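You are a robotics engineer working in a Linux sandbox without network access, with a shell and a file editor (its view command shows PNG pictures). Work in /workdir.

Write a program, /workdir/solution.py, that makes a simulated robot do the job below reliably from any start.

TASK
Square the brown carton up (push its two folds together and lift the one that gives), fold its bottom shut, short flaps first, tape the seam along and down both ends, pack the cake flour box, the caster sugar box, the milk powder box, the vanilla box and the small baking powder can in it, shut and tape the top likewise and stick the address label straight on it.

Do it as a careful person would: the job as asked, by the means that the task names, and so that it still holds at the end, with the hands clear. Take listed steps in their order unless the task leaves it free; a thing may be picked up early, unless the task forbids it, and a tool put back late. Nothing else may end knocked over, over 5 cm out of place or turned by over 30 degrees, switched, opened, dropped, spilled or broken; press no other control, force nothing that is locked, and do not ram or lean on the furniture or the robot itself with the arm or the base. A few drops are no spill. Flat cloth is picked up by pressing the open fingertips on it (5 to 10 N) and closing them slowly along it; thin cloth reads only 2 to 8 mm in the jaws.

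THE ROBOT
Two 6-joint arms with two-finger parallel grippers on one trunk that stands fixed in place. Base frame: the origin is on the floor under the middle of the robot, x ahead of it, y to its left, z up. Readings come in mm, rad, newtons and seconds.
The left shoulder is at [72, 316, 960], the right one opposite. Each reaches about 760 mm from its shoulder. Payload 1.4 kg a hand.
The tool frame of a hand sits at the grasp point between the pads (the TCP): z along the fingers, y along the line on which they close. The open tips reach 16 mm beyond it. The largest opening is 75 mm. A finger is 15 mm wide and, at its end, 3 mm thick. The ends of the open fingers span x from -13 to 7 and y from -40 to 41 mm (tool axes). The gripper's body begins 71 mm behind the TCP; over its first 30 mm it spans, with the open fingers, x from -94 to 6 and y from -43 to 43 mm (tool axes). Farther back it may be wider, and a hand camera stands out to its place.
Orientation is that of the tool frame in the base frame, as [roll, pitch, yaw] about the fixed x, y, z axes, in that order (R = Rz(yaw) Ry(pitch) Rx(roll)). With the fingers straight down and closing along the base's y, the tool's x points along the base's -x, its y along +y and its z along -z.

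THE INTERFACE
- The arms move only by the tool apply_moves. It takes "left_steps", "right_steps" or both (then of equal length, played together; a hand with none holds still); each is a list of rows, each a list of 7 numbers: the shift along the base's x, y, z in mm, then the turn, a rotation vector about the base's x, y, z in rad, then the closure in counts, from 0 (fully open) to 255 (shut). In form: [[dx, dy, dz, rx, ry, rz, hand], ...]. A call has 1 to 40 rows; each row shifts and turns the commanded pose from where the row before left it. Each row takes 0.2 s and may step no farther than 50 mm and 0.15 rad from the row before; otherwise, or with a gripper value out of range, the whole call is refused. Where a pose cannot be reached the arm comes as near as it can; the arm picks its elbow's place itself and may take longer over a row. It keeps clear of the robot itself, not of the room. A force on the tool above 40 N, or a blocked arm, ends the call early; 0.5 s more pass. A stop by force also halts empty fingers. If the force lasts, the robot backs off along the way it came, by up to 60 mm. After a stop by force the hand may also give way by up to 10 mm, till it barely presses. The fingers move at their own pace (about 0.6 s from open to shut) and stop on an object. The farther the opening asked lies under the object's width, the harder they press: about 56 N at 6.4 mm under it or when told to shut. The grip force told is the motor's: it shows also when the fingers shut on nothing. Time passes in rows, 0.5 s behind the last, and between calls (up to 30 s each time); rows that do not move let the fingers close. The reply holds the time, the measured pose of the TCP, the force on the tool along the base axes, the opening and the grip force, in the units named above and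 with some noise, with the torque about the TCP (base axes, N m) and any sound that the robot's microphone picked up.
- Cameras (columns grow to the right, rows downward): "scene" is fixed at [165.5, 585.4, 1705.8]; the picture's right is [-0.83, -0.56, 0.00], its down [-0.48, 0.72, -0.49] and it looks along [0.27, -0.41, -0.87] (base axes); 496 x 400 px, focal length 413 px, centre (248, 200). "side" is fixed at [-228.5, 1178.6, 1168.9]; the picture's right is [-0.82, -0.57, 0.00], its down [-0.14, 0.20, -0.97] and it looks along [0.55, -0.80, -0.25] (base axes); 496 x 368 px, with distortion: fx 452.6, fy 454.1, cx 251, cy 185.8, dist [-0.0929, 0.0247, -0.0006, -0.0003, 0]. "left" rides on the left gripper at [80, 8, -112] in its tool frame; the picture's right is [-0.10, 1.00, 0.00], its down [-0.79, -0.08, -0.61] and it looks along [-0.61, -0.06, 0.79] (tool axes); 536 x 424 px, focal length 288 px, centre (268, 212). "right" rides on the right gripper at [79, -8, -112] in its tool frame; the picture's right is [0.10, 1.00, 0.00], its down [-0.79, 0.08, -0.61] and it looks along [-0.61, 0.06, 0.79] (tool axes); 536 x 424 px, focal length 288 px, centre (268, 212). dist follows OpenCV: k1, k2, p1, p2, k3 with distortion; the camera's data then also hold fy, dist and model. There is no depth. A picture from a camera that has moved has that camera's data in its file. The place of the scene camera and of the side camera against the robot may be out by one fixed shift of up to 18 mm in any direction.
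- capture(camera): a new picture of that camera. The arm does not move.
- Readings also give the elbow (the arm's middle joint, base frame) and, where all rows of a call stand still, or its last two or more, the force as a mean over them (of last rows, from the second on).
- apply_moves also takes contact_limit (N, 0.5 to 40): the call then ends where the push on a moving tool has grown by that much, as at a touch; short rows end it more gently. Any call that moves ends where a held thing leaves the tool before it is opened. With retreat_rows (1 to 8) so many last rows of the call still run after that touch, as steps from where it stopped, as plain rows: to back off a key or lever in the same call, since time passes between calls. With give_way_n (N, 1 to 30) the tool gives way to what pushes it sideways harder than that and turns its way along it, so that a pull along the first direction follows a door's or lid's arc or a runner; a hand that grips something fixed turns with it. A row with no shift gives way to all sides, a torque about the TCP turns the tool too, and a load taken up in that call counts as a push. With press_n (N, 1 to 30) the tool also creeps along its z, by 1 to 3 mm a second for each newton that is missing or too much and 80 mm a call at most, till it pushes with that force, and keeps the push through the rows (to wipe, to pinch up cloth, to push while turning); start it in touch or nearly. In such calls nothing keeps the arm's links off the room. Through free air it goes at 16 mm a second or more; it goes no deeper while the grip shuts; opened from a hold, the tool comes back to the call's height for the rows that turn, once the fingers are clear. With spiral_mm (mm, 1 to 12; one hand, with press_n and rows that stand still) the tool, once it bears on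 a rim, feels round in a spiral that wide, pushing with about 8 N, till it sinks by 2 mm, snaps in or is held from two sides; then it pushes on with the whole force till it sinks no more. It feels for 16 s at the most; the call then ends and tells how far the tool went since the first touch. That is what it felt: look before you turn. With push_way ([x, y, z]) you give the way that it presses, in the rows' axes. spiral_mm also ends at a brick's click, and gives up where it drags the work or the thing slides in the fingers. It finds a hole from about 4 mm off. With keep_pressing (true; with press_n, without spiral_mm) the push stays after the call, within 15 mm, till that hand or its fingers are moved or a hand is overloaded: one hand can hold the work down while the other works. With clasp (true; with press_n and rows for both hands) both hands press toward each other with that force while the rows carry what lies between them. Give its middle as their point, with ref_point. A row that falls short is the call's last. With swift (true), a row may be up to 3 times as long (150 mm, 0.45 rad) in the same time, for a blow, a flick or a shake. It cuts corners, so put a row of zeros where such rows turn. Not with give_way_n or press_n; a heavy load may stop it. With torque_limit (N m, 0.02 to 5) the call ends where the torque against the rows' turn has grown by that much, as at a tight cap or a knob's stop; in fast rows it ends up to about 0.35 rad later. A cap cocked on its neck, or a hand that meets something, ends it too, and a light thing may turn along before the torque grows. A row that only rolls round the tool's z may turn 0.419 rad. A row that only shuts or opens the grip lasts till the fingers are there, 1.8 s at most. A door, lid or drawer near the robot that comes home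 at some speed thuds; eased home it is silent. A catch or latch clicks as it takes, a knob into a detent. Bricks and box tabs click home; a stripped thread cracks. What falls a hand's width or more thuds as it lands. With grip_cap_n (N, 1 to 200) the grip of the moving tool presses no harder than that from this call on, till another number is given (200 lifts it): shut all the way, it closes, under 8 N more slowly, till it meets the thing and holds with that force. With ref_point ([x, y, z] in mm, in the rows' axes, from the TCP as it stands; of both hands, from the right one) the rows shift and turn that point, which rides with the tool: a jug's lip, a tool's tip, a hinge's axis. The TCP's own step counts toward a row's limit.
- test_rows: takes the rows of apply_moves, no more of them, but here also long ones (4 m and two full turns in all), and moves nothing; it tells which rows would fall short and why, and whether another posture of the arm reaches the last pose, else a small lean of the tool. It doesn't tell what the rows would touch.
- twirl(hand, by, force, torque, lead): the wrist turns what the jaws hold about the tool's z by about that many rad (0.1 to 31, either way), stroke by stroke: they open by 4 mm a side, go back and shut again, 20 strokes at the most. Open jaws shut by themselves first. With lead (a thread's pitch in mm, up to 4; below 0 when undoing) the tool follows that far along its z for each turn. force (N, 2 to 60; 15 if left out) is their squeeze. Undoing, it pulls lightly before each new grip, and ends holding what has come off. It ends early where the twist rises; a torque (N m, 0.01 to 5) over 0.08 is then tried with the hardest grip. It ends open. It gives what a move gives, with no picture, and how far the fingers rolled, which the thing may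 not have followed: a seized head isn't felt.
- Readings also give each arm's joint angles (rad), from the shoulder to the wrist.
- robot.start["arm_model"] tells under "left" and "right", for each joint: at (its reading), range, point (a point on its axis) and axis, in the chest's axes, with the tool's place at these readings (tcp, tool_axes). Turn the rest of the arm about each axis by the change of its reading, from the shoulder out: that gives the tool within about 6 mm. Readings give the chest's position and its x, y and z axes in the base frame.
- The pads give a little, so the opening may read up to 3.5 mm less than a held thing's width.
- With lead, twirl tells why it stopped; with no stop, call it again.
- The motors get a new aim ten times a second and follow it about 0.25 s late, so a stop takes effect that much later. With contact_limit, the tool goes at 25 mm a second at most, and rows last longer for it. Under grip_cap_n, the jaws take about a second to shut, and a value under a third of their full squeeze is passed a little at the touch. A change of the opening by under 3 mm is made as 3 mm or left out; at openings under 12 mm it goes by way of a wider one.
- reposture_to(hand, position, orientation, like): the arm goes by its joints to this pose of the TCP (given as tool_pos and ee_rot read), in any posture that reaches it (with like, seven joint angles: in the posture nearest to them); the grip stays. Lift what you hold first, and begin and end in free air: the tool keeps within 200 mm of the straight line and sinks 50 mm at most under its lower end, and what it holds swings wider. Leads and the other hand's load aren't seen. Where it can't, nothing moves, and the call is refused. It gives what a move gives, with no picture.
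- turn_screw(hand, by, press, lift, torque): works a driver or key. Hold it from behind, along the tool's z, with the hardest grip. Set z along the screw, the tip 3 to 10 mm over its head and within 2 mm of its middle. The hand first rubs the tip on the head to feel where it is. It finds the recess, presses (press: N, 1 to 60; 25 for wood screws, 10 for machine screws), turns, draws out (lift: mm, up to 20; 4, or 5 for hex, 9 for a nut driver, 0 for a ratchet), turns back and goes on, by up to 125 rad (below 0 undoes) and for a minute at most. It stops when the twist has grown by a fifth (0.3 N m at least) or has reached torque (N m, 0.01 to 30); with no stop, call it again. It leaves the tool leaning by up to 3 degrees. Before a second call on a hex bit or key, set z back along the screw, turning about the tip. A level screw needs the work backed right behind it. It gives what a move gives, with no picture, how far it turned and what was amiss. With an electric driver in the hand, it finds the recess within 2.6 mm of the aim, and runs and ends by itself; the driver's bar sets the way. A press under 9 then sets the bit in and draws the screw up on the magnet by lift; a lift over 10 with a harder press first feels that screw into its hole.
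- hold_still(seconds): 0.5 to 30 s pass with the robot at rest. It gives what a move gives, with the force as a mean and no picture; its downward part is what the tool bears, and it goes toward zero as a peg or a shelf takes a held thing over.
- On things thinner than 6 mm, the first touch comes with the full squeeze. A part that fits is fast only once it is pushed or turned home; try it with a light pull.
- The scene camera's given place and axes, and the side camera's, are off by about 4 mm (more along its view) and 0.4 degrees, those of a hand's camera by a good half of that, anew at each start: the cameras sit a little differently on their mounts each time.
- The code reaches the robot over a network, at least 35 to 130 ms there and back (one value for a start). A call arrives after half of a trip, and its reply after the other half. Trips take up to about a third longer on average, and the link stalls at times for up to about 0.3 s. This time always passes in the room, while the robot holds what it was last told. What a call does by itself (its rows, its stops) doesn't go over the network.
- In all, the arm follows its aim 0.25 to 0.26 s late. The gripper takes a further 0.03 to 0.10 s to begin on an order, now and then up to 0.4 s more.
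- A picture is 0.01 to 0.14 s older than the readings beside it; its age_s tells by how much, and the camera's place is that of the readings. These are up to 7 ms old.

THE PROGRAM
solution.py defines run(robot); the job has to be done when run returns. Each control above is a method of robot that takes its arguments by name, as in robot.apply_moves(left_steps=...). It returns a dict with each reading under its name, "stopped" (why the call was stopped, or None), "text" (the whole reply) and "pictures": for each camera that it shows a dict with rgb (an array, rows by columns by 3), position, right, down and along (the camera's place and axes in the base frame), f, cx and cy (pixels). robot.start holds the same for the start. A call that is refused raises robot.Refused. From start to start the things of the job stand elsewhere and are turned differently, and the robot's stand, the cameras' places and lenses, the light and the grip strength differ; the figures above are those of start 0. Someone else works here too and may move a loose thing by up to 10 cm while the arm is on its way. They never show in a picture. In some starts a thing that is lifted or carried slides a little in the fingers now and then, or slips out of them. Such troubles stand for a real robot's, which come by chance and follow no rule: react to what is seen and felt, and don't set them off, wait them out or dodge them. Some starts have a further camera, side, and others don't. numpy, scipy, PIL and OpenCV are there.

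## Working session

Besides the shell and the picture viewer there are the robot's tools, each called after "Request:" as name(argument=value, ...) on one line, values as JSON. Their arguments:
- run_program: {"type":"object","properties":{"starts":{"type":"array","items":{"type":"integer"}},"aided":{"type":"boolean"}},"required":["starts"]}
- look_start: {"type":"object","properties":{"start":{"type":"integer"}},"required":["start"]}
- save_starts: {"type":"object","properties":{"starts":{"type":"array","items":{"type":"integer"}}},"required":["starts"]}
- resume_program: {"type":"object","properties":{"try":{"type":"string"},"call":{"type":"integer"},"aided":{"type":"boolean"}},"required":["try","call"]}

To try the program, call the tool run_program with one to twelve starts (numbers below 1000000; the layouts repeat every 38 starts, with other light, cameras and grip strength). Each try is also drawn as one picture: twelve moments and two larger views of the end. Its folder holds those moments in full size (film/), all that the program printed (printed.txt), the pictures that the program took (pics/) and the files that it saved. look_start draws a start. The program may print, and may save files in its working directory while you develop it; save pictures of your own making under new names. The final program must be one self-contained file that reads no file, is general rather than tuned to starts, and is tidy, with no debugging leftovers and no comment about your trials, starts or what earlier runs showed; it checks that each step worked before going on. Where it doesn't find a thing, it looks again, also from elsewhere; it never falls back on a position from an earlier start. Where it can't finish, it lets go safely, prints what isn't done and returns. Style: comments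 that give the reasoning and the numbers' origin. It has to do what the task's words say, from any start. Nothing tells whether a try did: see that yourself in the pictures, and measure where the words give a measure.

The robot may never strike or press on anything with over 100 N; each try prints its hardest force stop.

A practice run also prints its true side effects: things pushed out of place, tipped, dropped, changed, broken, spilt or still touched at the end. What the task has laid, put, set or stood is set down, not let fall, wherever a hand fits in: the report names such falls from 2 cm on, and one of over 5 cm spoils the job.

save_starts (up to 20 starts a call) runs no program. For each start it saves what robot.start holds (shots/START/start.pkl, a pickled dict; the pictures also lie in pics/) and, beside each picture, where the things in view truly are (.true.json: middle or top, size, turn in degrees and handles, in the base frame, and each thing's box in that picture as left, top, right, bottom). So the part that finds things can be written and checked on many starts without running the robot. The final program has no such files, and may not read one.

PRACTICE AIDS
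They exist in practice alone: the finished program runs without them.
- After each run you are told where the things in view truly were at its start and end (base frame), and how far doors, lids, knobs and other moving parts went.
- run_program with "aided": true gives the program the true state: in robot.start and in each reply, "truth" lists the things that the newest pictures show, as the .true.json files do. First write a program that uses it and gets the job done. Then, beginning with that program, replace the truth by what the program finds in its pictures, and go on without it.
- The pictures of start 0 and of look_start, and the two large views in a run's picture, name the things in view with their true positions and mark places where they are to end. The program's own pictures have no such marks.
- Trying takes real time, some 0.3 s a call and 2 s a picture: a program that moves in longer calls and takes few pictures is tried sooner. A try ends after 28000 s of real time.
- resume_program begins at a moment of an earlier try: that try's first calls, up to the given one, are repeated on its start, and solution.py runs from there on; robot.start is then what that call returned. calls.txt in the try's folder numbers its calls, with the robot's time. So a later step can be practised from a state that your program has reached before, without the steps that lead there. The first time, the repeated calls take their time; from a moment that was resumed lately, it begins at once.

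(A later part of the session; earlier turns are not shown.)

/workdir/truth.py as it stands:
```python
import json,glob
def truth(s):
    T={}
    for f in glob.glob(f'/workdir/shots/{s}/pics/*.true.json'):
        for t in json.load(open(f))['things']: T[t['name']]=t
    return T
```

```bash
cd /workdir; cat lg.sh; for s in 115 118 123 127 131 136 141 146; do echo "=== $s"; grep -E "While|FAILED|BAD|tape |low |hold|refused|inside" runs/086_start$s/log.txt | cut -c1-210; done
```

```text
for d in /workdir/runs/$1_start${2:-*}; do echo "=== $(basename $d)"; cat $d/log.txt | cut -c1-${W:-230}; done
=== 115
-- readying the tape gun cpu 1s == ck2 call 50 t109
While trying to square the carton up: the fold did not give.
#288 check_strip:2 carton (392,53,865) az112 sk87 92,88,32,90 m0.54/2v 2s d(2,2,-1) r(0,1,0.2) sk-1 2,-2,-58,-0 BAD
   tape #############   tape #####
   tape ############.   tape #####
   tape ############.   tape #####
   tape #############   tape #####
   tape .............
   inside 453 flour True m0.82/1v (array([ 0.2,  1.7, -0.7]), 0)
   inside 480 sugar True m0.80/1v (array([-2.1,  3.6, -0.2]), 0)
   inside 505 powder True m0.55/1v (array([-4.4,  5.5, -0.7]), 0)
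   inside 532 vanilla True m0.54/1v (array([-9.4, -6.5, -0.6]), 0)
   inside 558 powder True m0.34/1v (array([-6.9, -3.2, -2.8]), 4)
   hold 692 m0.38 [1.3 0.4 8.1]
   hold 708 m0.29 [1.3 0.4 8.1]
#722 check_strip:2 carton (410,131,791) az108 sk90 88,88,43,83 m0.53/2v 1s d(2,1,-1) r(-0,1,0.1) sk0 -2,-2,-47,-7 BAD
   tape ############.   tape #####
   tape ############.   tape #####
   tape #############   tape #####
   tape #############   tape #####
While trying to lay the label on: the carton is not where it was.
   low lay_label:1 (65, 5) 2
-- putting the tape gun back cpu 0s == ck12 call 906 t1859
=== 118
-- readying the tape gun cpu 1s == ck2 call 50 t112
While trying to fold a long flap: the carton is not where it was.
While trying to tape the seam: stopped in row 6 (right hand): the held thing left the tool; the commanded pose is now the measured one.
   tape #############   tape #####
   tape #############   tape #####
   tape .............
   inside 450 flour True m0.76/1v (array([-0. , -2. ,  2.6]), 0)
While trying to pack the caster sugar box: stopped in row 4 (left hand): the held thing left the tool; the commanded pose is now the measured one.
   inside 499 sugar True m0.81/1v (array([-2.4,  7. ,  0.9]), 0)
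   inside 526 powder True m0.44/1v (array([1.5, 8.6, 0.4]), 0)
   inside 551 vanilla True m0.56/1v (array([1.2, 0.2, 0.6]), 0)
While trying to pack the baking powder can: the baking powder can is not where it was.
#565 look_for:6 can (443,275,763) az-12 m0.46/1v 0s d(-29,-4,-1) yaw79.8 tilt0 BAD
While trying to pack the baking powder can: the baking powder can is not where it was.
#580 look_for:6 can (474,281,762) az-6 m0.58/1v 0s d(2,1,-2) yaw85.8 tilt0 BAD
   inside 609 powder True m0.43/1v (array([-9.4, -0.1, -1.2]), 4)
While trying to bend a short flap: the flap did not keep its crease.
While trying to bend a short flap: the flap did not keep its crease.
While trying to fold a long flap: the carton is not where it was.
   hold 787 m0.39 [-1.5 -0.3 10. ]
   hold 795 m0.40 [-2.5  0.4 10.9]
   hold 811 m0.35 [ 4.4  0.4 21. ]
   tape #############   tape #####
   tape #############   tape #####
-- putting the tape gun back cpu 0s == ck12 call 992 t2002
=== 123
-- readying the tape gun cpu 1s == ck2 call 48 t106
While trying to square the carton up: the fingers are not on the folds.
#269 check_strip:2 carton (471,44,864) az120 sk86 92,88,42,89 m0.49/2v 1s d(2,4,-2) r(0,1,0.6) sk-1 2,-2,-49,-1 BAD
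   tape #############   tape #####
   tape #############   tape #####
   tape .............
   inside 426 flour True m0.66/1v (array([-0.9, -4.5,  1.2]), 0)
   inside 451 sugar True m0.81/1v (array([-5.6,  3.9,  2.6]), 0)
   inside 476 powder True m0.50/1v (array([2.7, 6.1, 1.7]), 0)
   inside 501 vanilla True m0.64/1v (array([-2.4,  0.3,  1.8]), 0)
   inside 530 powder False m0.24/2v (array([-5.5, -5.2,  1. ]), 4)
While trying to pack the baking powder can: it does not show in the carton.
   inside 541 powder False m0.25/2v (array([-6.5, -5.2,  0.4]), 4)
#550 look_for:6 can (472,82,806) az-159 m0.46/3v 2s d(0,0,0) yaw18.2 tilt4 BAD
   tape #############   tape #####
   tape #############   tape #####
#831 act:7 carton (466,60,791) az80 sk90 90,90,90,90 m0.44/6v 11s d(0,7,-2) r(-0,-2,-3.1) sk-1 0,0,-0,-0 BAD
While trying to lay the label on: the carton is not to be seen.
#844 look_again:1 carton (466,60,791) az80 sk90 90,90,90,90 m0.45/6v 10s d(0,7,-2) r(-0,-2,-3.1) sk-1 0,0,-0,-0 BAD
While trying to lay the label on: the carton is not to be seen.
#857 look_again:1 carton (466,60,791) az80 sk90 90,90,90,90 m0.45/6v 10s d(0,7,-2) r(-0,-2,-3.1) sk-1 0,0,-0,-0 BAD
While trying to lay the label on: the carton is not to be seen.
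#870 look_again:1 carton (466,60,791) az80 sk90 90,90,90,90 m0.45/6v 10s d(0,7,-2) r(-0,-2,-3.1) sk-1 0,0,-0,-0 BAD
While trying to lay the label on: the carton is not to be seen.
FAILED sticking the label on Trouble('could not lay the label on') ['stick_label:2963', 'attempt:1599']
=== 127
-- readying the tape gun cpu 1s == ck2 call 50 t111
While trying to square the carton up: the fold did not give.
#277 check_strip:2 carton (474,46,864) az113 sk88 88,88,31,79 m0.56/2v 1s d(4,1,-2) r(-0,1,0.2) sk0 -2,-2,-59,-11 BAD
   tape #############   tape #####
   tape #############   tape #....
   tape #############   tape #####
   tape .............
While trying to pack the cake flour box: the cake flour box is not where it was.
   inside 450 flour True m0.81/1v (array([ 2.7, -5.6, -0.5]), 0)
   inside 475 sugar True m0.80/1v (array([0.6, 3.9, 0. ]), 0)
   inside 509 powder True m0.53/1v (array([11.9, -7.8, -1.2]), 5)
   inside 536 vanilla True m0.55/1v (array([11. , -4.1, -0.4]), 0)
   inside 563 powder True m0.40/1v (array([-0.9, -4.2,  0.2]), 0)
#600 fold_short_flaps:13 carton (436,69,792) az108 sk93 48,74,-8,-15 m0.58/2v 1s d(5,-0,-0) r(0,-0,-0.1) sk0 -11,0,2,-6 BAD
While trying to fold a long flap: the carton is not where it was.
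   hold 703 m0.36 [ 0.1 -1.7  8.2]
   hold 711 m0.39 [-1.  -0.   8.8]
   hold 729 m0.37 [-0.2 -3.1 10.6]
#743 check_strip:2 carton (454,81,792) az100 sk91 88,88,40,88 m0.55/2v 1s d(3,1,-0) r(-1,0,-0.4) sk1 -2,-2,-50,-2 BAD
   tape ############.   tape #####
   tape ############.   tape #####
   tape #############   tape #####
While trying to turn the carton round: the carton is not where it was.
   tape #############   tape #####
-- putting the tape gun back cpu 0s == ck12 call 939 t1901
=== 131
-- readying the tape gun cpu 1s == ck2 call 50 t106
   tape #############   tape #####
   tape #############   tape #####
   tape .............
While trying to pack the cake flour box: the cake flour box is not where it was.
   inside 457 flour True m0.65/1v (array([ 1.5, -3.2, -0.5]), 0)
   inside 484 sugar True m0.81/1v (array([-4.4,  3.9, -0.1]), 0)
   inside 509 powder True m0.49/1v (array([ 2.8,  1.6, -0.8]), 0)
   inside 534 vanilla True m0.65/1v (array([ 4. , -4.2, -1. ]), 0)
   inside 560 powder True m0.33/1v (array([ 0. , -2.2, -1.2]), 0)
#597 fold_short_flaps:13 carton (427,50,791) az108 sk92 47,77,-7,-10 m0.58/2v 2s d(3,0,-1) r(0,-1,0.1) sk-0 -11,1,3,-3 BAD
   tape #############   tape #####
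   tape #############   tape #####
-- putting the tape gun back cpu 0s == ck12 call 848 t1699
=== 136
-- readying the tape gun cpu 1s == ck2 call 49 t109
#278 check_strip:2 carton (397,22,863) az106 sk87 92,88,31,83 m0.56/2v 1s d(2,2,-3) r(-0,1,0.3) sk-0 2,-2,-60,-7 BAD
   tape ###########..   tape ##...
   tape ###########..   tape #####
   tape #############   tape #####
   tape ###########..   tape ##...
   tape ###########..   tape #####
   tape #############   tape #####
   tape .............
   inside 448 flour True m0.82/1v (array([-0.6, -1.1,  1.2]), 0)
   inside 475 sugar True m0.81/1v (array([-0.6,  5.3,  1.9]), 0)
   inside 502 powder True m0.51/1v (array([-0.9,  3.1,  1. ]), 0)
   inside 529 vanilla True m0.48/1v (array([ 0.1, -0.4,  1. ]), 0)
   inside 556 powder True m0.46/1v (array([ 1.8, -6.1,  2.3]), 0)
#592 fold_short_flaps:13 carton (376,35,789) az103 sk92 49,76,-7,-12 m0.59/2v 2s d(1,1,-3) r(1,-0,0.3) sk-0 -9,-0,2,-5 BAD
   tape #############   tape #####
   tape #############   tape #####
-- putting the tape gun back cpu 0s == ck12 call 874 t1720
=== 141
-- readying the tape gun cpu 1s == ck2 call 50 t112
While trying to square the carton up: the fold did not give.
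   hold 298 m0.37 [2.  0.3 8.9]
   tape #############   tape #####
   tape #############   tape #####
   tape .............
   inside 468 flour True m0.67/1v (array([ 1. , -5.8,  2.6]), 0)
   inside 495 sugar True m0.83/1v (array([0.4, 2.1, 3. ]), 0)
   inside 522 powder True m0.53/1v (array([2.5, 3.4, 2.8]), 0)
   inside 549 vanilla True m0.62/1v (array([ 5.1, -2.9,  2.8]), 0)
   inside 576 powder True m0.32/1v (array([ 0.5, -7. ,  2.7]), 0)
   hold 690 m0.35 [-10.6  -0.   72.5]
   hold 698 m0.39 [-8.5  1.  72.7]
   hold 714 m0.32 [-8.5  1.  72.7]
#727 check_strip:2 carton (454,67,789) az116 sk90 88,88,33,94 m0.54/2v 1s d(1,2,-3) r(0,1,0.0) sk-1 -2,-2,-58,4 BAD
   tape #############   tape #####
   tape #############   tape #####
-- putting the tape gun back cpu 0s == ck12 call 890 t1821
=== 146
-- readying the tape gun cpu 1s == ck2 call 50 t107
   tape #############   tape #####
While trying to turn the carton round: the carton is not where it was.
   tape #############   tape #####
   tape .............
   inside 428 flour True m0.73/1v (array([-2.4, -3.4,  1.8]), 0)
   inside 454 sugar True m0.82/1v (array([-4.5,  4.8,  2.7]), 0)
   inside 481 powder True m0.53/1v (array([1.5, 5.2, 2.7]), 0)
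   inside 508 vanilla True m0.57/1v (array([-2.6,  1.7,  1.4]), 0)
   inside 535 powder True m0.36/1v (array([-8.8, -4.2, -0.6]), 4)
While trying to bend a short flap: the flap did not keep its crease.
While trying to bend a short flap: the flap did not keep its crease.
   tape #############   tape #####
   tape #############   tape #####
While trying to lay the label on: the carton is not where it was.
-- putting the tape gun back cpu 0s == ck12 call 918 t1806
```

```bash
cd /workdir && cut -c1-330 v/mall.txt
```

```text
0 e352 from 491,21,80 506,108,80 466,20,110 466,80,120 478,20,110 490,20,75 | low | near SLIDE@ready_for_short_flaps=61 SLIDE@lay_label=0 | 56s
1 e184 from 385,63,102 398,150,81 382,120,120 370,120,120 406,120,110 370,120,80 | low | near powder(14, 20, 14, 22, 180, 0, 20) g6 r47 p=10 vanilla(11, 30, 4, 22, 180, 0, 30) g3 r90 p=10 SLIDE@crease=36 SLIDE@lay_label=0 | 70s
2 e179 from 413,-98,99 399,-11,99 406,-20,105 382,-60,125 418,-100,115 418,-100,75 | low | near SLIDE@crease=53 SLIDE@lay_label=0 | 173s
3 e286 from 451,-23,93 446,114,93 430,40,120 430,60,115 430,60,115 430,60,80 | low crease=4 | near SLIDE@lay_label=0 | 232s
4 e291 from 478,-29,60 522,48,60 418,40,115 418,-20,130 478,-40,110 478,-40,75 | low | near SLIDE@crease=63 SLIDE@lay_label=0 | 223s
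5 e288 from 450,55,83 461,142,83 418,80,120 430,60,115 430,60,115 442,60,80 | low crease=4 | near SLIDE@lay_label=0 | 110s
6 e240 from 401,-36,92 391,49,106 406,0,110 406,0,120 454,0,110 454,0,80 | low | near SLIDE@crease=48 SLIDE@lay_label=0 | 137s
7 e232 from 441,61,87 467,158,73 430,60,120 430,60,115 430,60,115 430,60,80 | low crease=4 | near SLIDE@lay_label=0 | 123s
8 e281 from 500,12,80 515,99,80 454,0,110 418,0,120 454,0,110 454,0,80 | low | near SLIDE@crease=36 SLIDE@lay_label=0 | 118s
9 e280 from 460,58,65 497,138,65 430,60,120 442,60,125 478,40,115 478,40,75 | low | near SLIDE@crease=41 SLIDE@lay_label=0 | 120s
10 e334 from 501,-73,90 522,25,76 454,0,110 430,20,110 430,20,110 478,0,75 | low | near SLIDE@lay_label=0 | 103s
11 e232 from 435,64,107 429,145,114 406,40,115 406,40,115 478,40,115 454,40,80 | low | near SLIDE@crease=72 SLIDE@lay_label=12 | 113s
12 e240 from 455,-48,92 452,5,92 442,-20,110 370,-60,130 466,-100,110 466,-100,70 | low | near SLIDE@crease=104 SLIDE@lay_label=0 | 94s
13 e287 from 502,18,95 494,107,95 454,0,110 442,20,130 478,0,115 478,0,75 | low open_folds=3 | near SLIDE@crease=41 SLIDE@lay_label=0 | 83s
14 e245 from 435,58,62 431,134,83 394,80,120 406,60,120 478,40,115 478,40,75 | low | near SLIDE@crease=74 SLIDE@lay_label=0 | 92s
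15 e233 from 397,73,88 400,162,88 394,80,120 394,80,120 478,40,115 454,40,80 | low open_folds=4 | near SLIDE@crease=93 SLIDE@lay_label=12 | 86s
16 e230 from 414,38,77 434,124,77 394,80,120 394,80,120 406,120,110 406,120,80 | low | near SLIDE@crease=41 SLIDE@lay_label=0 | 72s
17 e281 from 501,49,89 421,171,103 430,60,120 442,60,125 478,40,115 466,60,80 | low | near SLIDE@crease=41 SLIDE@lay_label=12 | 76s
18 e176 from 330,-26,84 384,75,84 406,40,115 406,40,115 442,-40,110 430,-20,80 | low | near SLIDE@crease=87 SLIDE@lay_label=0 | 94s
19 e290 from 438,3,79 455,90,79 430,40,120 418,0,120 454,0,110 454,0,80 | low | near SLIDE@crease=36 SLIDE@lay_label=0 | 68s
20 e176 from 402,99,80 417,162,80 418,60,120 406,60,120 430,40,110 406,60,80 | low | near SLIDE@crease=31 SLIDE@lay_label=0 | 93s
21 e341 from 507,-16,90 507,73,90 466,20,110 466,80,125 478,-20,110 478,-20,75 | low | near SLIDE@ready_for_short_flaps=100 SLIDE@lay_label=0 | 84s
22 e220 from 375,-4,98 415,96,84 370,40,115 370,40,115 394,-60,110 370,-40,80 | low | near SLIDE@crease=102 SLIDE@lay_label=0 | 79s
23 e287 from 450,113,90 450,202,90 418,60,120 430,80,120 466,60,115 466,80,80 | low | near SLIDE@crease=41 SLIDE@lay_label=0 | 78s
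24 e228 from 406,1,78 440,51,78 406,20,115 382,-40,125 442,-60,110 442,-60,75 | low | near SLIDE@crease=63 SLIDE@lay_label=0 | 125s
25 e230 from 431,24,65 459,84,72 442,0,110 394,20,115 454,0,110 442,0,80 | low | near SLIDE@crease=63 SLIDE@lay_label=0 | 88s
26 e328 from 480,20,72 552,80,72 454,20,115 466,80,125 478,-20,110 478,-20,75 | low | near SLIDE@ready_for_short_flaps=100 SLIDE@lay_label=0 | 158s
27 e242 from 428,141,63 478,191,77 418,80,120 418,80,120 478,40,115 442,60,80 | low | near SLIDE@crease=72 SLIDE@lay_label=12 | 99s
28 e245 from 425,22,90 425,111,90 418,40,115 406,40,115 478,40,115 478,40,75 | low | near go:r|board=1 SLIDE@crease=72 SLIDE@lay_label=0 | 112s
29 e236 from 394,58,87 484,157,80 442,40,115 430,40,120 478,40,115 478,40,75 | low | near SLIDE@crease=48 SLIDE@lay_label=0 | 138s
30 e280 from 443,-105,70 474,-22,70 454,-20,115 418,0,120 478,-20,110 478,-20,75 | low | near SLIDE@crease=63 SLIDE@lay_label=0 | 136s
31 e174 from 403,-55,109 411,57,95 394,20,105 370,-20,105 418,-60,110 394,-40,80 | low | near SLIDE@crease=62 SLIDE@lay_label=0 | 112s
32 e278 from 494,5,104 548,91,104 454,0,110 418,40,110 418,40,110 430,40,80 | low | near SLIDE@lay_label=0 | 116s
33 e237 from 393,139,76 408,168,90 394,80,120 394,80,120 442,80,115 418,80,80 | low | near SLIDE@crease=48 SLIDE@lay_label=12 | 126s
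34 e334 from 533,100,79 520,163,79 454,40,115 466,120,115 478,40,115 490,60,75 | low | near SLIDE@ready_for_short_flaps=80 SLIDE@lay_label=0 | 81s
35 e213 from 438,-63,91 437,26,91 406,20,115 394,20,115 430,-60,110 418,-60,80 | low | near go:r|board=1 SLIDE@crease=87 SLIDE@lay_label=0 | 119s
36 e293 from 426,20,92 423,109,92 430,60,120 430,60,115 430,60,115 430,60,80 | low crease=4 | near SLIDE@lay_label=0 | 55s
37 e339 from 534,61,93 483,154,114 466,20,110 466,120,115 478,40,115 490,40,75 | low | near SLIDE@ready_for_short_flaps=80 SLIDE@lay_label=0 | 98s
```

View /workdir/runs/086_start136/film.png

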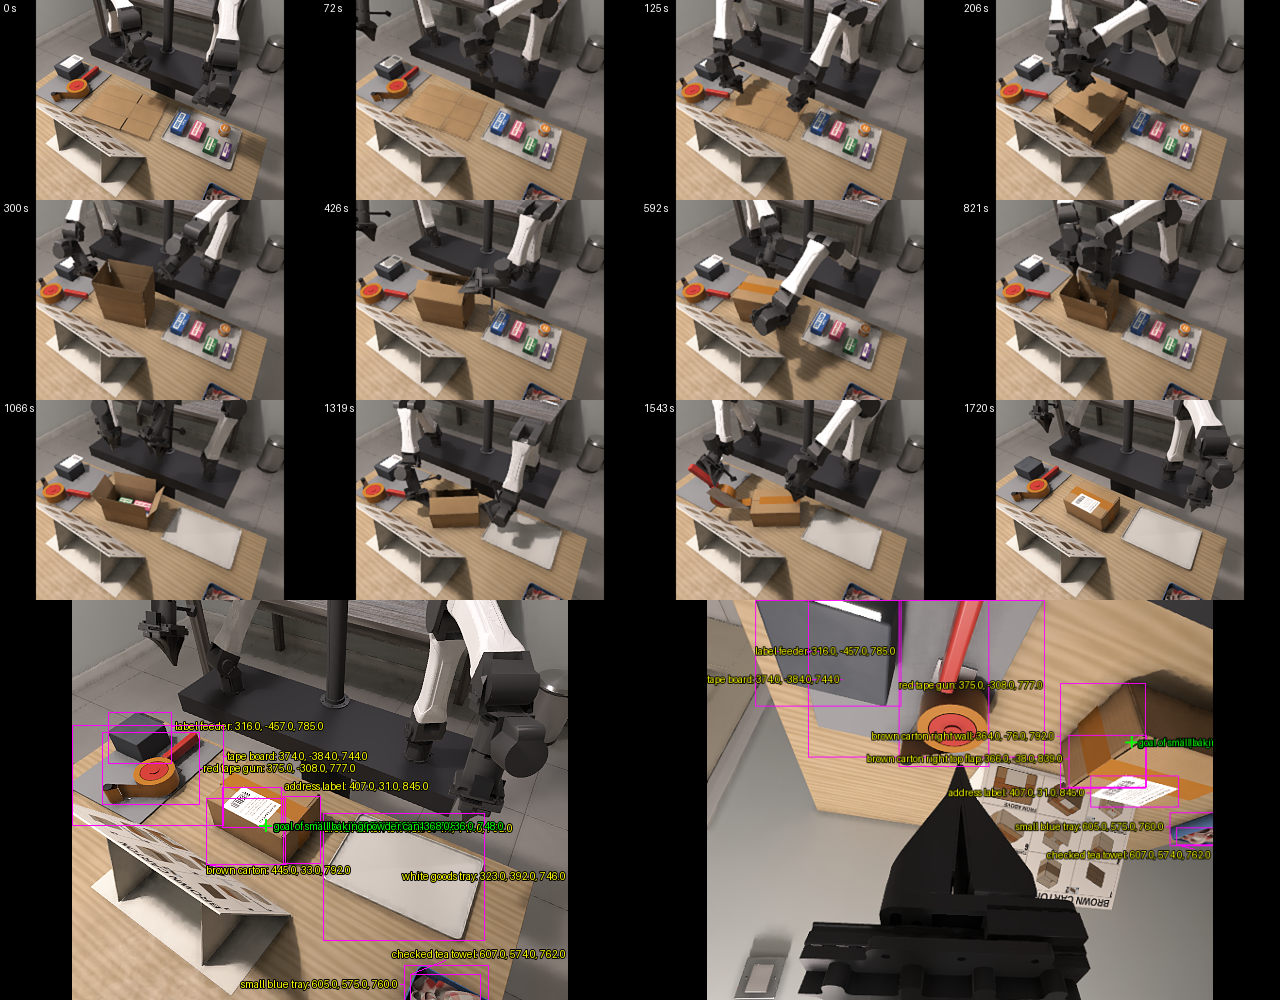

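```bash
cd /workdir && cat src/c_sight.py
```

```text
# ----------------------------------------------------------------------------------------------
# Seeing: a thing of known shape is laid over the pictures so that its edges fall on theirs.
# ----------------------------------------------------------------------------------------------
# The twelve edges of a unit cube: their ends, and the normals of the two faces that meet there.
CUBE_FACES = np.array([[a * u, b * v] for u, v in ((Y, Z), (Z, X), (X, Y)) for a, b in product((-1, 1), repeat=2)])
CUBE_ENDS = np.array([[(u + v + s * cross(u, v)) / 2 for s in (-1, 1)] for u, v in CUBE_FACES])


def box_edges(boxes):
    return (np.vstack([box.p + (CUBE_ENDS * box.size) @ box.R.T for box in boxes] + [np.zeros((0, 2, 3))]),
            np.vstack([CUBE_FACES @ box.R.T for box in boxes] + [np.zeros((0, 2, 3))]))


def ring_edges(middle, radius, facing):
    """A level circle as edges of some 6 mm; facing is 1 for a top's rim and -1 for a foot's."""
    count = int(radius)
    angles = np.linspace(0, 2 * np.pi, count + 1)
    out = np.column_stack([np.cos(angles), np.sin(angles), 0 * angles])
    rim = middle + radius / np.cos(np.pi / count) * out
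    return np.stack([rim[:-1], rim[1:]], 1), np.stack([(out[:-1] + out[1:]) / 2, np.tile(facing * Z, (count, 1))], 1)


class Thing:
    """A rigid thing. In its own axes: boxes and rings that show as edges, and boxes for its bulk.

    A coloured one has paint: its hue (degrees), its least saturation, and points that show them.
    """

    paint = None
    spread = (10, 10, 3, 0, 0, 6)    # how far a first guess of its figures (see changed) may be off

    def __init__(self, p, parts=(), rings=(), bulk=None, paint=None):
        self.p, self.R, self.parts, self.bulk, self.paint = vec(*p), np.eye(3), parts, bulk or parts, paint
        self.own_edges = [np.vstack(rows) for rows in zip(box_edges(parts), *(ring_edges(*ring) for ring in rings))]

    pose = property(lambda self: (self.p, self.R))

    def but(self, **changes):
        other = copy(self)
        vars(other).update(changes)
        return other

    def at(self, p, R):
        return self.but(p=p, R=R)

    def changed(self, by):
        """Shifted by the first three figures (mm) and turned by the next three (degrees)."""
        return self.at(self.p + by[:3], turned(np.radians(by[3:6])) @ self.R)

    def placed(self, boxes):
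        return [Box(self.p + self.R @ box.p, self.R @ box.R, box.size) for box in boxes]

    def boxes(self):
        return self.placed(self.bulk)

    def solids(self):
        return self.placed(self.parts)

    def edges(self):
        return self.p + self.own_edges[0] @ self.R.T, self.own_edges[1] @ self.R.T

    def variants(self):
        return [self]

    def matched(self, views, others):
        return fitted(self, self.spread, views, others)

    def refined(self, views, corrected, others):
        return self, corrected


def crossed(starts, ends, boxes):
    """Which of the straight lines from starts to ends touch one of the boxes."""
    if not boxes:
        return np.zeros(len(starts), bool)
    axes, half = np.array([box.R for box in boxes]), np.array([box.size for box in boxes])[:, None] / 2
    start, way = (starts - np.array([box.p for box in boxes])[:, None]) @ axes, (ends - starts) @ axes + 1e-9
    low, high = (-half - start) / way, (half - start) / way
    enter, leave = np.minimum(low, high).max(2), np.maximum(low, high).min(2)
    return ((enter < leave) & (leave > 0) & (enter < 1)).any(0)


class Spots:
    """Points along a thing's edges, step mm apart, but for edges that lie flush with another face."""

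    def __init__(self, thing, step=8.0, only=None):
        ends, faces = thing.edges()
        counts = np.round(np.linalg.norm(ends[:, 1] - ends[:, 0], axis=1) / step + 0.05).astype(int)
        counts = np.maximum(counts, np.linalg.norm(ends[:, 1] - ends[:, 0], axis=1) > 5)
        if only is not None:
            counts *= np.isin(np.arange(len(counts)), only)
        edge = np.repeat(np.arange(len(counts)), counts)
        share = (np.arange(len(edge)) - (np.cumsum(counts) - counts)[edge] + 0.5) / counts[edge]
        points, self.solids = ends[edge, 0] + share[:, None] * (ends[edge, 1] - ends[edge, 0]), thing.solids()
        beyond = [points + 1.2 * faces[edge, k] - 0.6 * faces[edge, 1 - k] for k in (0, 1)]
        kept = ~(crossed(beyond[0], beyond[0], self.solids) | crossed(beyond[1], beyond[1], self.solids))
        self.edge, self.share, self.points, self.faces = edge[kept], share[kept, None], points[kept], faces[edge[kept]]
        self.along = ends[self.edge, 1] - ends[self.edge, 0]
        self.along /= np.linalg.norm(self.along, axis=1, keepdims=True)

    def on(self, thing):
        """The same points, on the thing as changed."""
        ends = thing.edges()[0][self.edge]
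        return ends[:, 0] + self.share * (ends[:, 1] - ends[:, 0])

    def unhidden(self, view, others):
        facing = np.einsum("nki,ni->nk", self.faces, view.p - self.points).max(1) > 0
        return facing & ~crossed(self.points + 0.4 * self.faces.sum(1), view.p, self.solids + others)

    def seen(self, view, others):
        """The numbers of the points that a picture shows, their pixels, and the edges' normals there."""
        pixels = view.project(self.points)
        which = np.flatnonzero(view.shows(pixels) & self.unhidden(view, others))
        along = view.project(self.points[which] + self.along[which]) - pixels[which]
        return which, pixels[which], along[:, ::-1] * [-1, 1] / (np.linalg.norm(along, axis=1, keepdims=True) + 1e-9)


def edge_strength(gradients, normals):
    """How clear an edge with these normals is (0 to 1); the table's grain makes about 0.02 a pixel."""
    x, y = normals[..., :1], normals[..., 1:]
    across, along = gradients[..., :3] * x + gradients[..., 3:] * y, gradients[..., 3:] * x - gradients[..., :3] * y
    steep = np.maximum(np.linalg.norm(across, axis=-1) - 1.5 * np.linalg.norm(along, axis=-1), 0)
    return steep / (steep + 0.035)


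def nearest_edges(view, pixels, normals, reach):
    """For each pixel, how far along its normal the likeliest edge within about reach lies, and its strength."""
    offsets = np.arange(-np.ceil(2 * reach) - 1, np.ceil(2 * reach) + 1.1, 0.5 if reach < 2 else 1)
    lines, along = pixels[:, None] + offsets[:, None] * normals[:, None], normals[:, None, ::-1] * [-1, 1]
    strength = edge_strength(sum(view.gradients_at(lines + k * along) for k in (-2, 0, 2)) / 3, normals[:, None])
    before, here, after = strength[:, :-2], strength[:, 1:-1], strength[:, 2:]
    peaks = here * (here >= before) * (here > after)
    best = np.arange(len(pixels)), (peaks * np.exp(-0.5 * (offsets[1:-1] / reach) ** 2)).argmax(1)
    between_steps = (after - before)[best] / np.maximum(2 * (2 * here - before - after)[best], 1e-6)
    return offsets[1:-1][best[1]] + np.clip(between_steps, -0.5, 0.5) * (offsets[1] - offsets[0]), peaks[best]


def support(thing, views, others, only=None, reach=1.2):
    """The summed strength of the pictures' edges that lie on the thing's, and the number of points seen."""
    spots, total, count = Spots(thing, only=only), 0.0, 0
    for view in views:
        _, pixels, normals = spots.seen(view, others)
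        if len(pixels):
            offset, strength = nearest_edges(view, pixels, normals, reach)
            total, count = total + strength @ np.exp(-0.5 * (offset / reach) ** 2), count + len(pixels)
    return total, count


def edge_equations(thing, free, views, others, reach):
    """Normal matrix and gradient of the edges' misfit, over the thing's free figures and the cameras' poses."""
    spots, count = Spots(thing), int(free.sum())
    slopes = np.stack([spots.on(thing.changed(0.1 * one)) - spots.points for one in np.eye(len(free))[free]], 2) / 0.1
    matrix, gradient = np.zeros((count + 6 * len(views),) * 2), np.zeros(count + 6 * len(views))
    for i, view in enumerate(views):
        which, pixels, normals = spots.seen(view, others)
        if len(which):
            offset, strength = nearest_edges(view, pixels, normals, reach)
            by_point, by_camera = (np.einsum("nk,nki->ni", normals, s) for s in pixel_slopes(view, spots.points[which]))
            rows = np.hstack([np.einsum("ni,nij->nj", by_point, slopes[which]), by_camera])
            weight = strength / (1 + (offset / reach) ** 2) / reach ** 2
            mine = np.r_[:count, count + 6 * i:count + 6 * i + 6]
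            matrix[np.ix_(mine, mine)] += rows.T * weight @ rows
            gradient[mine] -= rows.T @ (weight * offset)
    return matrix, gradient


def fitted(thing, spread, views, others, reaches=(4, 3, 3, 2, 2, 1.5, 1.2, 1, 1)):
    """The thing moved onto the edges, and the pictures' poses with the play that this shows.

    spread tells by how much each of the thing's figures may be off.
    """
    spread = np.asarray(spread, float)
    free, views = spread > 0, [copy(view) for view in views]
    stiffness = block_diag(np.diag(spread[free] ** -2), *(np.linalg.inv(view.doubt) for view in views))
    moved, count = np.zeros(len(stiffness)), int(free.sum())
    for reach in reaches:
        matrix, gradient = edge_equations(thing, free, views, others, reach)
        step = -np.linalg.solve(matrix + stiffness, gradient + stiffness @ moved)
        moved += step
        thing = thing.changed(np.eye(len(free))[free].T @ step[:count])
        for view, own in zip(views, step[count:].reshape(-1, 6)):
            view.p, view.R = view.p + own[:3], turned(own[3:]) @ view.R
    return thing, views


# For a thing close to a hand, seen by its camera: what counts is its place relative to the hand.
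ON_HAND, CLOSE_REACHES = np.diag(np.repeat([0.3, 0.001], 3) ** 2), (8, 6, 4, 3, 3, 2, 2, 1.5, 1.2, 1)


def paint_shown(thing, view, shifts=np.zeros((1, 3))):
    """For each shift, how far the picture has the thing's colour where it would then be (0 to 1)."""
    if thing.paint is None:
        return np.zeros(len(shifts))
    hue, saturation, points = thing.paint
    return view.coloured(view.project(thing.p + points @ thing.R.T + shifts[:, None]), hue, saturation).mean(1)


def likeliest(thing, views, shifts, turns, count):
    """The best few, with their scores, of all places that a thing takes by these shifts and turns (degrees) about the upright."""
    scores, seen = np.zeros((2, len(turns), len(shifts)))
    for k, turn in enumerate(turns):
        turned_thing = thing.changed(vec(0, 0, 0, 0, 0, turn))
        spots = Spots(turned_thing, 14.0)
        for view in views:
            which = spots.unhidden(view, [])
            pixels = view.project(spots.points[which] + shifts[:, None])
            middle = spots.points[which] + shifts.mean(0)
            along = view.project(middle + spots.along[which]) - view.project(middle)
            scores[k] += view.near_edges(pixels, np.arctan2(along[:, 1], along[:, 0])).sum(1)
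            scores[k] += 0.6 * len(middle) * paint_shown(turned_thing, view, shifts)
            seen[k] += view.shows(pixels).sum(1)
    # Else clutter that is in many pictures would outscore the thing where it is in few.
    scores /= seen + len(spots.points)
    found = []
    for _ in range(count):
        k, j = np.unravel_index(scores.argmax(), scores.shape)
        found.append((scores[k, j], thing.changed(np.r_[shifts[j], 0, 0, turns[k]])))
        scores[np.ix_(np.abs(turns - turns[k]) < 7, np.linalg.norm(shifts - shifts[j], axis=1) < 14)] = -np.inf
    return found


def grid(ahead, across, step):
    """Level shifts of up to so many mm ahead or back, and to either side."""
    return np.array(list(product(*(step * np.arange(-int(far / step), int(far / step) + 1) for far in (ahead, across)), [0.0])))


SURE = 0.45    # chance gives a merit of up to 0.4 or so


def merit(thing, views, others):
    """How well the pictures bear a thing out; little in view counts as little."""
    total, seen = np.transpose([support(thing, [view], others) for view in views])
    colour = seen @ [paint_shown(thing, view)[0] for view in views]
    return (total.sum() if thing.paint is None else 0.6 * total.sum() + 0.7 * colour) / (seen.sum() + 15)


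def found(thing, views, others, shifts, turns, count=3):
    """The best fit from among the likeliest places, and its merit."""
    guesses = [guess for variant in thing.variants() for guess in likeliest(variant, views, shifts, np.asarray(turns, float), count)]
    fits = [guess.matched(views, others) for _, guess in sorted(guesses, key=lambda pair: -pair[0])[:count]]
    best, corrected = max(fits, key=lambda fit: merit(*fit, others))
    best, corrected = best.refined(views, corrected, others)
    return best, merit(best, corrected, others)


def stays(thing, views, others):
    """Whether a thing is still in its place. Shifted along its edges it keeps much of its merit, so other places are tried too."""
    here, shifts = merit(*fitted(thing, (2, 2, 2, 0, 0, 1), views, others), others), grid(104, 104, 8)
    if not 0.18 < here < SURE:
        return here >= SURE
    guesses = likeliest(thing, views, shifts[np.linalg.norm(shifts, axis=1) > 15], vec(-6, 0, 6), 2)
    fits = [fitted(guess, (5, 5, 2, 0, 0, 3), views, others, (4, 3, 2, 1.5, 1.2, 1)) for _, guess in guesses]
    return all(merit(*fit, others) < here + 0.04 or np.linalg.norm(fit[0].p - thing.p) < 13 for fit in fits)
```

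```bash
cd /workdir && cat rec.py reloc.py ds.py; grep -h "^#" runs/086_start*/log.txt | grep " carton " | sed -E 's/^#[0-9]+ ([a-z_:0-9]+) .* m([0-9.]+)\/([0-9]+)v.*/\1 \2 \3/' | awk '{a[$1]=a[$1]" "$2"/"$3} END{for(k in a) print k, a[k]}' | sort | cut -c1-400
```

```text
from ds import *
import dev
def load(run,s,kind,n=None):
    fs=sorted(glob.glob(f'/workdir/runs/{run}_start{s}/{kind}_*.pkl'))
    if n is not None: fs=[f for f in fs if int(f[-8:-4])==n]
    o=[]
    for f in fs:
        r=pickle.load(open(f,'rb')); r['n']=int(f[-8:-4]); r['tag']=f'{run}/{s}/{r["n"]}'; o.append(r)
    return o
def pic(v,things,others=[],scale=1): return np.ascontiguousarray(draw(v,things,others,scale))
# re-run the first-stage search of locate on saved carton records
from rec import *
import sol
def recs(runs,stands=True):
    for run in runs:
        for d in sorted(glob.glob(f'/workdir/runs/{run}_start*')):
            for r in load(run,d.split('start')[-1],'loc'):
                if r['name']==CARTON and r['true'] is not None and r['guesses'][0].stands==stands and r['views']: yield r
def tc(r): return fix(r["true"])
def fix(c):
    if not hasattr(c,'taped'): c.taped=tuple(e for e in (UP,DOWN) if c.flaps[e,NEAR]>84)
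    return c
def test(runs,part,jit=0,show=False):
    rng=np.random.default_rng(1); bad=n=0; t0=time.time(); E=[]
    for r in list(recs(runs))[part::2]:
        views=r['views'][:2]; o=bulk_of(r['things'],CARTON); g=fix(r['guesses'][0])
        if jit: g=fix(r['true']).but(flaps=g.flaps,taped=g.taped).changed(rng.uniform(-1,1,7)*[25,25,2,0,0,9,3 if g.firm else 15])
        c,m=found(g,views,o,grid(36,36,6),range(-12,13,3)); d,b=dev.differ(c,r['true']); n+=1; bad+=b; E.append(m)
        if b or show: print(r['tag'],'m%.2f'%m,d)
    print(bad,'bad of',n,'%.1fs each'%((time.time()-t0)/n),'merit',np.round(np.percentile(E,[0,10,50]),2)*100)
def unfolded(c,v):
    # the top with both end walls folded up beside it
    s,a=np.meshgrid(np.arange(190,-190,-1.),np.arange(80,-80,-1.)); h=113.5
    P=c.top+np.clip(s,-h,h)[...,None]*c.along+a[...,None]*c.away-np.maximum(np.abs(s)-h,0)[...,None]*Z
    uv=v.project(P).astype(np.float32); im=cv2.remap(v.rgb,uv[...,0],uv[...,1],cv2.INTER_CUBIC)
    n=np.where((np.abs(s)>h)[...,None],np.sign(s)[...,None]*c.along,Z); ok=(((v.p-P)*n).sum(-1)>0)&v.shows(uv)
    return im*ok[...,None]
import sys,glob,pickle,os,time,copy
sys.path.insert(0,'/workdir')
import numpy as np
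np.set_printoptions(precision=1,suppress=True,linewidth=190)
from sol import *
import truth as TT
STARTS=[0,1,2,4,5,6,10,16,18,29,32,36]
def raw(s,run='067'):
    st=pickle.load(open(f'/workdir/shots/{s%38}/start.pkl','rb'))
    arms={h:Arm(h,st) for h in SIDE}
    views=[pickle.load(open(f,'rb')) for f in sorted(glob.glob(f'/workdir/runs/{run}_start{s}/view_*.pkl'))[:16]]
    return arms,views
def cal(s):
    f=f'/workdir/v/cal{s}.pkl'
    if not os.path.exists(f):
        c=Calibration(*raw(s)); c.solve(); pickle.dump(c,open(f,'wb'))
    return pickle.load(open(f,'rb'))
def tr(s):
    T=TT.truth(s%38); T.update(pickle.load(open(f'/workdir/runs/067_start{s}/touch.pkl','rb'))[1]); return T
def touches(s,arms):
    o=[]
    for h,z,q,F in pickle.load(open(f'/workdir/runs/067_start{s}/touch.pkl','rb'))[0]:
        if z==-12:
            a=copy(arms[h]); a.q=q; a.push=-5*Z; o.append(min(a.point(vec(x,y,16))[2] for x in (-13,7) for y in (-3,3))-746.7)
    return np.array(o)
def ortho(v,z,x0,x1,y0,y1,res=1.0):
    xs=np.arange(x1,x0,-res); ys=np.arange(y1,y0,-res); P=np.stack([*np.meshgrid(xs,ys,indexing='ij'),np.full((len(xs),len(ys)),z)],-1)
    uv=v.project(P).astype(np.float32); im=cv2.remap(v.rgb,uv[...,0],uv[...,1],cv2.INTER_CUBIC); ok=cv2.remap(v.free.astype(np.uint8),uv[...,0],uv[...,1],cv2.INTER_NEAREST)>0
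    ok&=((P-v.p)@v.R[:,2])>0
    return im*ok[...,None],ok
def save(ims,cols,scale=1,f='/workdir/v/a.png'):
    from montage import montage
    cv2.imwrite(f,montage([np.ascontiguousarray(i[...,::-1]) for i in ims],cols,scale))
def draw(v,things,others=[],scale=1,crop=None):
    im=cv2.resize(v.rgb,None,fx=scale,fy=scale,interpolation=cv2.INTER_CUBIC)
    for t in things:
        w,px,n=Spots(t,5).seen(v,others)
        if len(w):
            off,st=nearest_edges(v,px,n,1.2); q=st*np.exp(-.5*(off/1.2)**2)
            for p,k in zip(px,q): cv2.circle(im,tuple(int(x) for x in (p+.5)*scale),1,(0,255,0) if k>.3 else (255,0,0),-1)
    return im[:int(300*scale)][::-1,::-1]
def flat(x,y,yaw):
    # middle of the flat carton; yaw of its bottom-to-top axis
    u=rot(Z,yaw)@X; R=np.column_stack([cross(Z,u),-Z,-u]); return Carton(vec(x,y,743.5+75*np.sin(np.radians(2))),R,2.0)
def az(v): return np.degrees(np.arctan2(v[1],v[0]))
class Par(Thing):
    def __init__(s,f,dims,p,R):
        Thing.__init__(s,p,*f(*dims)); s.R=R; s.f=f; s.dims=np.array(dims,float)
    def changed(s,by):
        by=np.pad(by,(0,6+len(s.dims)-len(by))); return Par(s.f,s.dims+by[6:],s.p+by[:3],turned(np.radians(by[3:6]))@s.R)
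def zoom(v,things,p,half=110,scale=3.,others=[]):
    im=draw(v,things,others,scale)[::-1,::-1]; u,w=(v.project(p)*scale).astype(int); h=int(half*scale); im=np.pad(im,((2*h,2*h),(2*h,2*h),(0,0)))
    return im[w+h+h//4:w+3*h-h//4,u+h:u+3*h][::-1,::-1]
act:7  0.47/2 0.53/2 0.58/2 0.60/2 0.49/2 0.54/2 0.51/2 0.51/2 0.52/2 0.51/2 0.57/2 0.54/2 0.50/2 0.49/2 0.49/2 0.48/2 0.46/2 0.47/2 0.53/2 0.46/4 0.45/2 0.46/4 0.44/6 0.52/2 0.53/2 0.59/2 0.46/2 0.53/2 0.53/2 0.49/2 0.54/2 0.56/2 0.48/2 0.48/2 0.49/2 0.51/2 0.55/2 0.58/2 0.49/2 0.55/2 0.50/2 0.52/2 0.52/2 0.58/2 0.47/2 0.49/2 0.49/2 0.47/2 0.49/2 0.52/2 0.54/2 0.47/2 0.49/4 0.47/2 0.46/4
attempt:9  0.62/4 0.58/4 0.57/4 0.58/4 0.61/4 0.54/4 0.53/4 0.57/4 0.56/4
bend_short_flap:17  0.62/2 0.61/2 0.53/2 0.58/2 0.59/2 0.60/2 0.56/2 0.52/2 0.54/2 0.56/2 0.57/2 0.55/2 0.48/2 0.51/2 0.63/2 0.63/2 0.55/2 0.60/2 0.67/2 0.63/2 0.54/2 0.60/2 0.63/2 0.60/2 0.56/2 0.59/2 0.63/2 0.61/2 0.55/2 0.56/2 0.63/2 0.59/2 0.54/2 0.50/2 0.56/2 0.55/2
check_strip:2  0.54/2 0.52/2 0.53/2 0.53/2 0.55/2 0.53/2 0.53/2 0.49/2 0.49/2 0.49/2 0.48/2 0.47/4 0.56/2 0.54/2 0.55/2 0.52/2 0.57/2 0.56/2 0.55/2 0.52/2 0.56/2 0.54/2 0.59/2 0.55/2 0.57/2 0.54/2 0.54/2 0.52/2 0.53/2 0.53/2 0.48/4 0.45/2
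crease:31  0.60/2 0.55/2 0.58/2 0.57/2 0.58/2 0.56/2 0.54/2 0.54/2 0.50/2 0.47/2 0.51/2 0.50/2 0.60/2 0.58/2 0.61/2 0.59/2 0.58/2 0.59/2 0.59/2 0.59/2 0.60/2 0.60/2 0.56/2 0.59/2 0.59/2 0.56/2 0.60/2 0.58/2 0.59/2 0.55/2 0.56/2 0.51/2 0.52/2 0.53/2
find_lying:1  0.64/2 0.61/2 0.59/2 0.55/2 0.46/2 0.53/2 0.60/2 0.54/2 0.59/2 0.60/2 0.59/2 0.65/2 0.62/2 0.65/2 0.58/2 0.53/2 0.51/2 0.54/2 0.53/2 0.57/2
find_rolled:2  0.63/2 0.65/2 0.57/2 0.63/2 0.62/2 0.55/2 0.61/2 0.60/2
flatten:15  0.54/2 0.56/2 0.57/2 0.53/2 0.48/2 0.49/2 0.57/2 0.57/2 0.60/2 0.60/2 0.55/2 0.57/2 0.59/2 0.56/2 0.55/2 0.48/2
fold_short_flaps:13  0.62/2 0.60/2 0.61/2 0.58/2 0.55/2 0.52/2 0.63/2 0.58/2 0.62/2 0.58/2 0.61/2 0.59/2 0.64/2 0.56/2 0.61/2 0.57/2
handle:19  0.61/2 0.61/2 0.59/2 0.56/2 0.64/2 0.65/2 0.65/2 0.65/2 0.64/2 0.63/2 0.60/2 0.62/2 0.64/2 0.60/2 0.58/2
lay_label:7  0.47/1
look_again:1  0.50/2 0.45/6 0.45/6 0.45/6 0.45/4 0.46/2
look_again:4  0.57/2
look_for:2  0.54/2 0.55/2 0.54/2 0.48/2 0.54/2 0.56/2
pack:34  0.55/2 0.53/2 0.54/2 0.54/2 0.55/2 0.54/2 0.53/2 0.53/2 0.54/2 0.54/2 0.47/2 0.49/2 0.49/2 0.49/2 0.48/2 0.54/2 0.55/2 0.52/2 0.52/2 0.54/2 0.55/2 0.57/2 0.57/2 0.55/2 0.54/2 0.55/2 0.54/2 0.55/2 0.54/2 0.52/2 0.55/2 0.56/2 0.55/2 0.53/2 0.54/2 0.53/2 0.52/2 0.52/2 0.54/2 0.52/2
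splay_short_flaps:15  0.56/2 0.54/2 0.50/2 0.55/2 0.57/2 0.55/2 0.55/2 0.56/2
spread_long_flaps:14  0.61/2 0.60/2 0.53/2 0.60/2 0.65/2 0.61/2 0.58/2 0.57/2
stow:1  0.51/1
```

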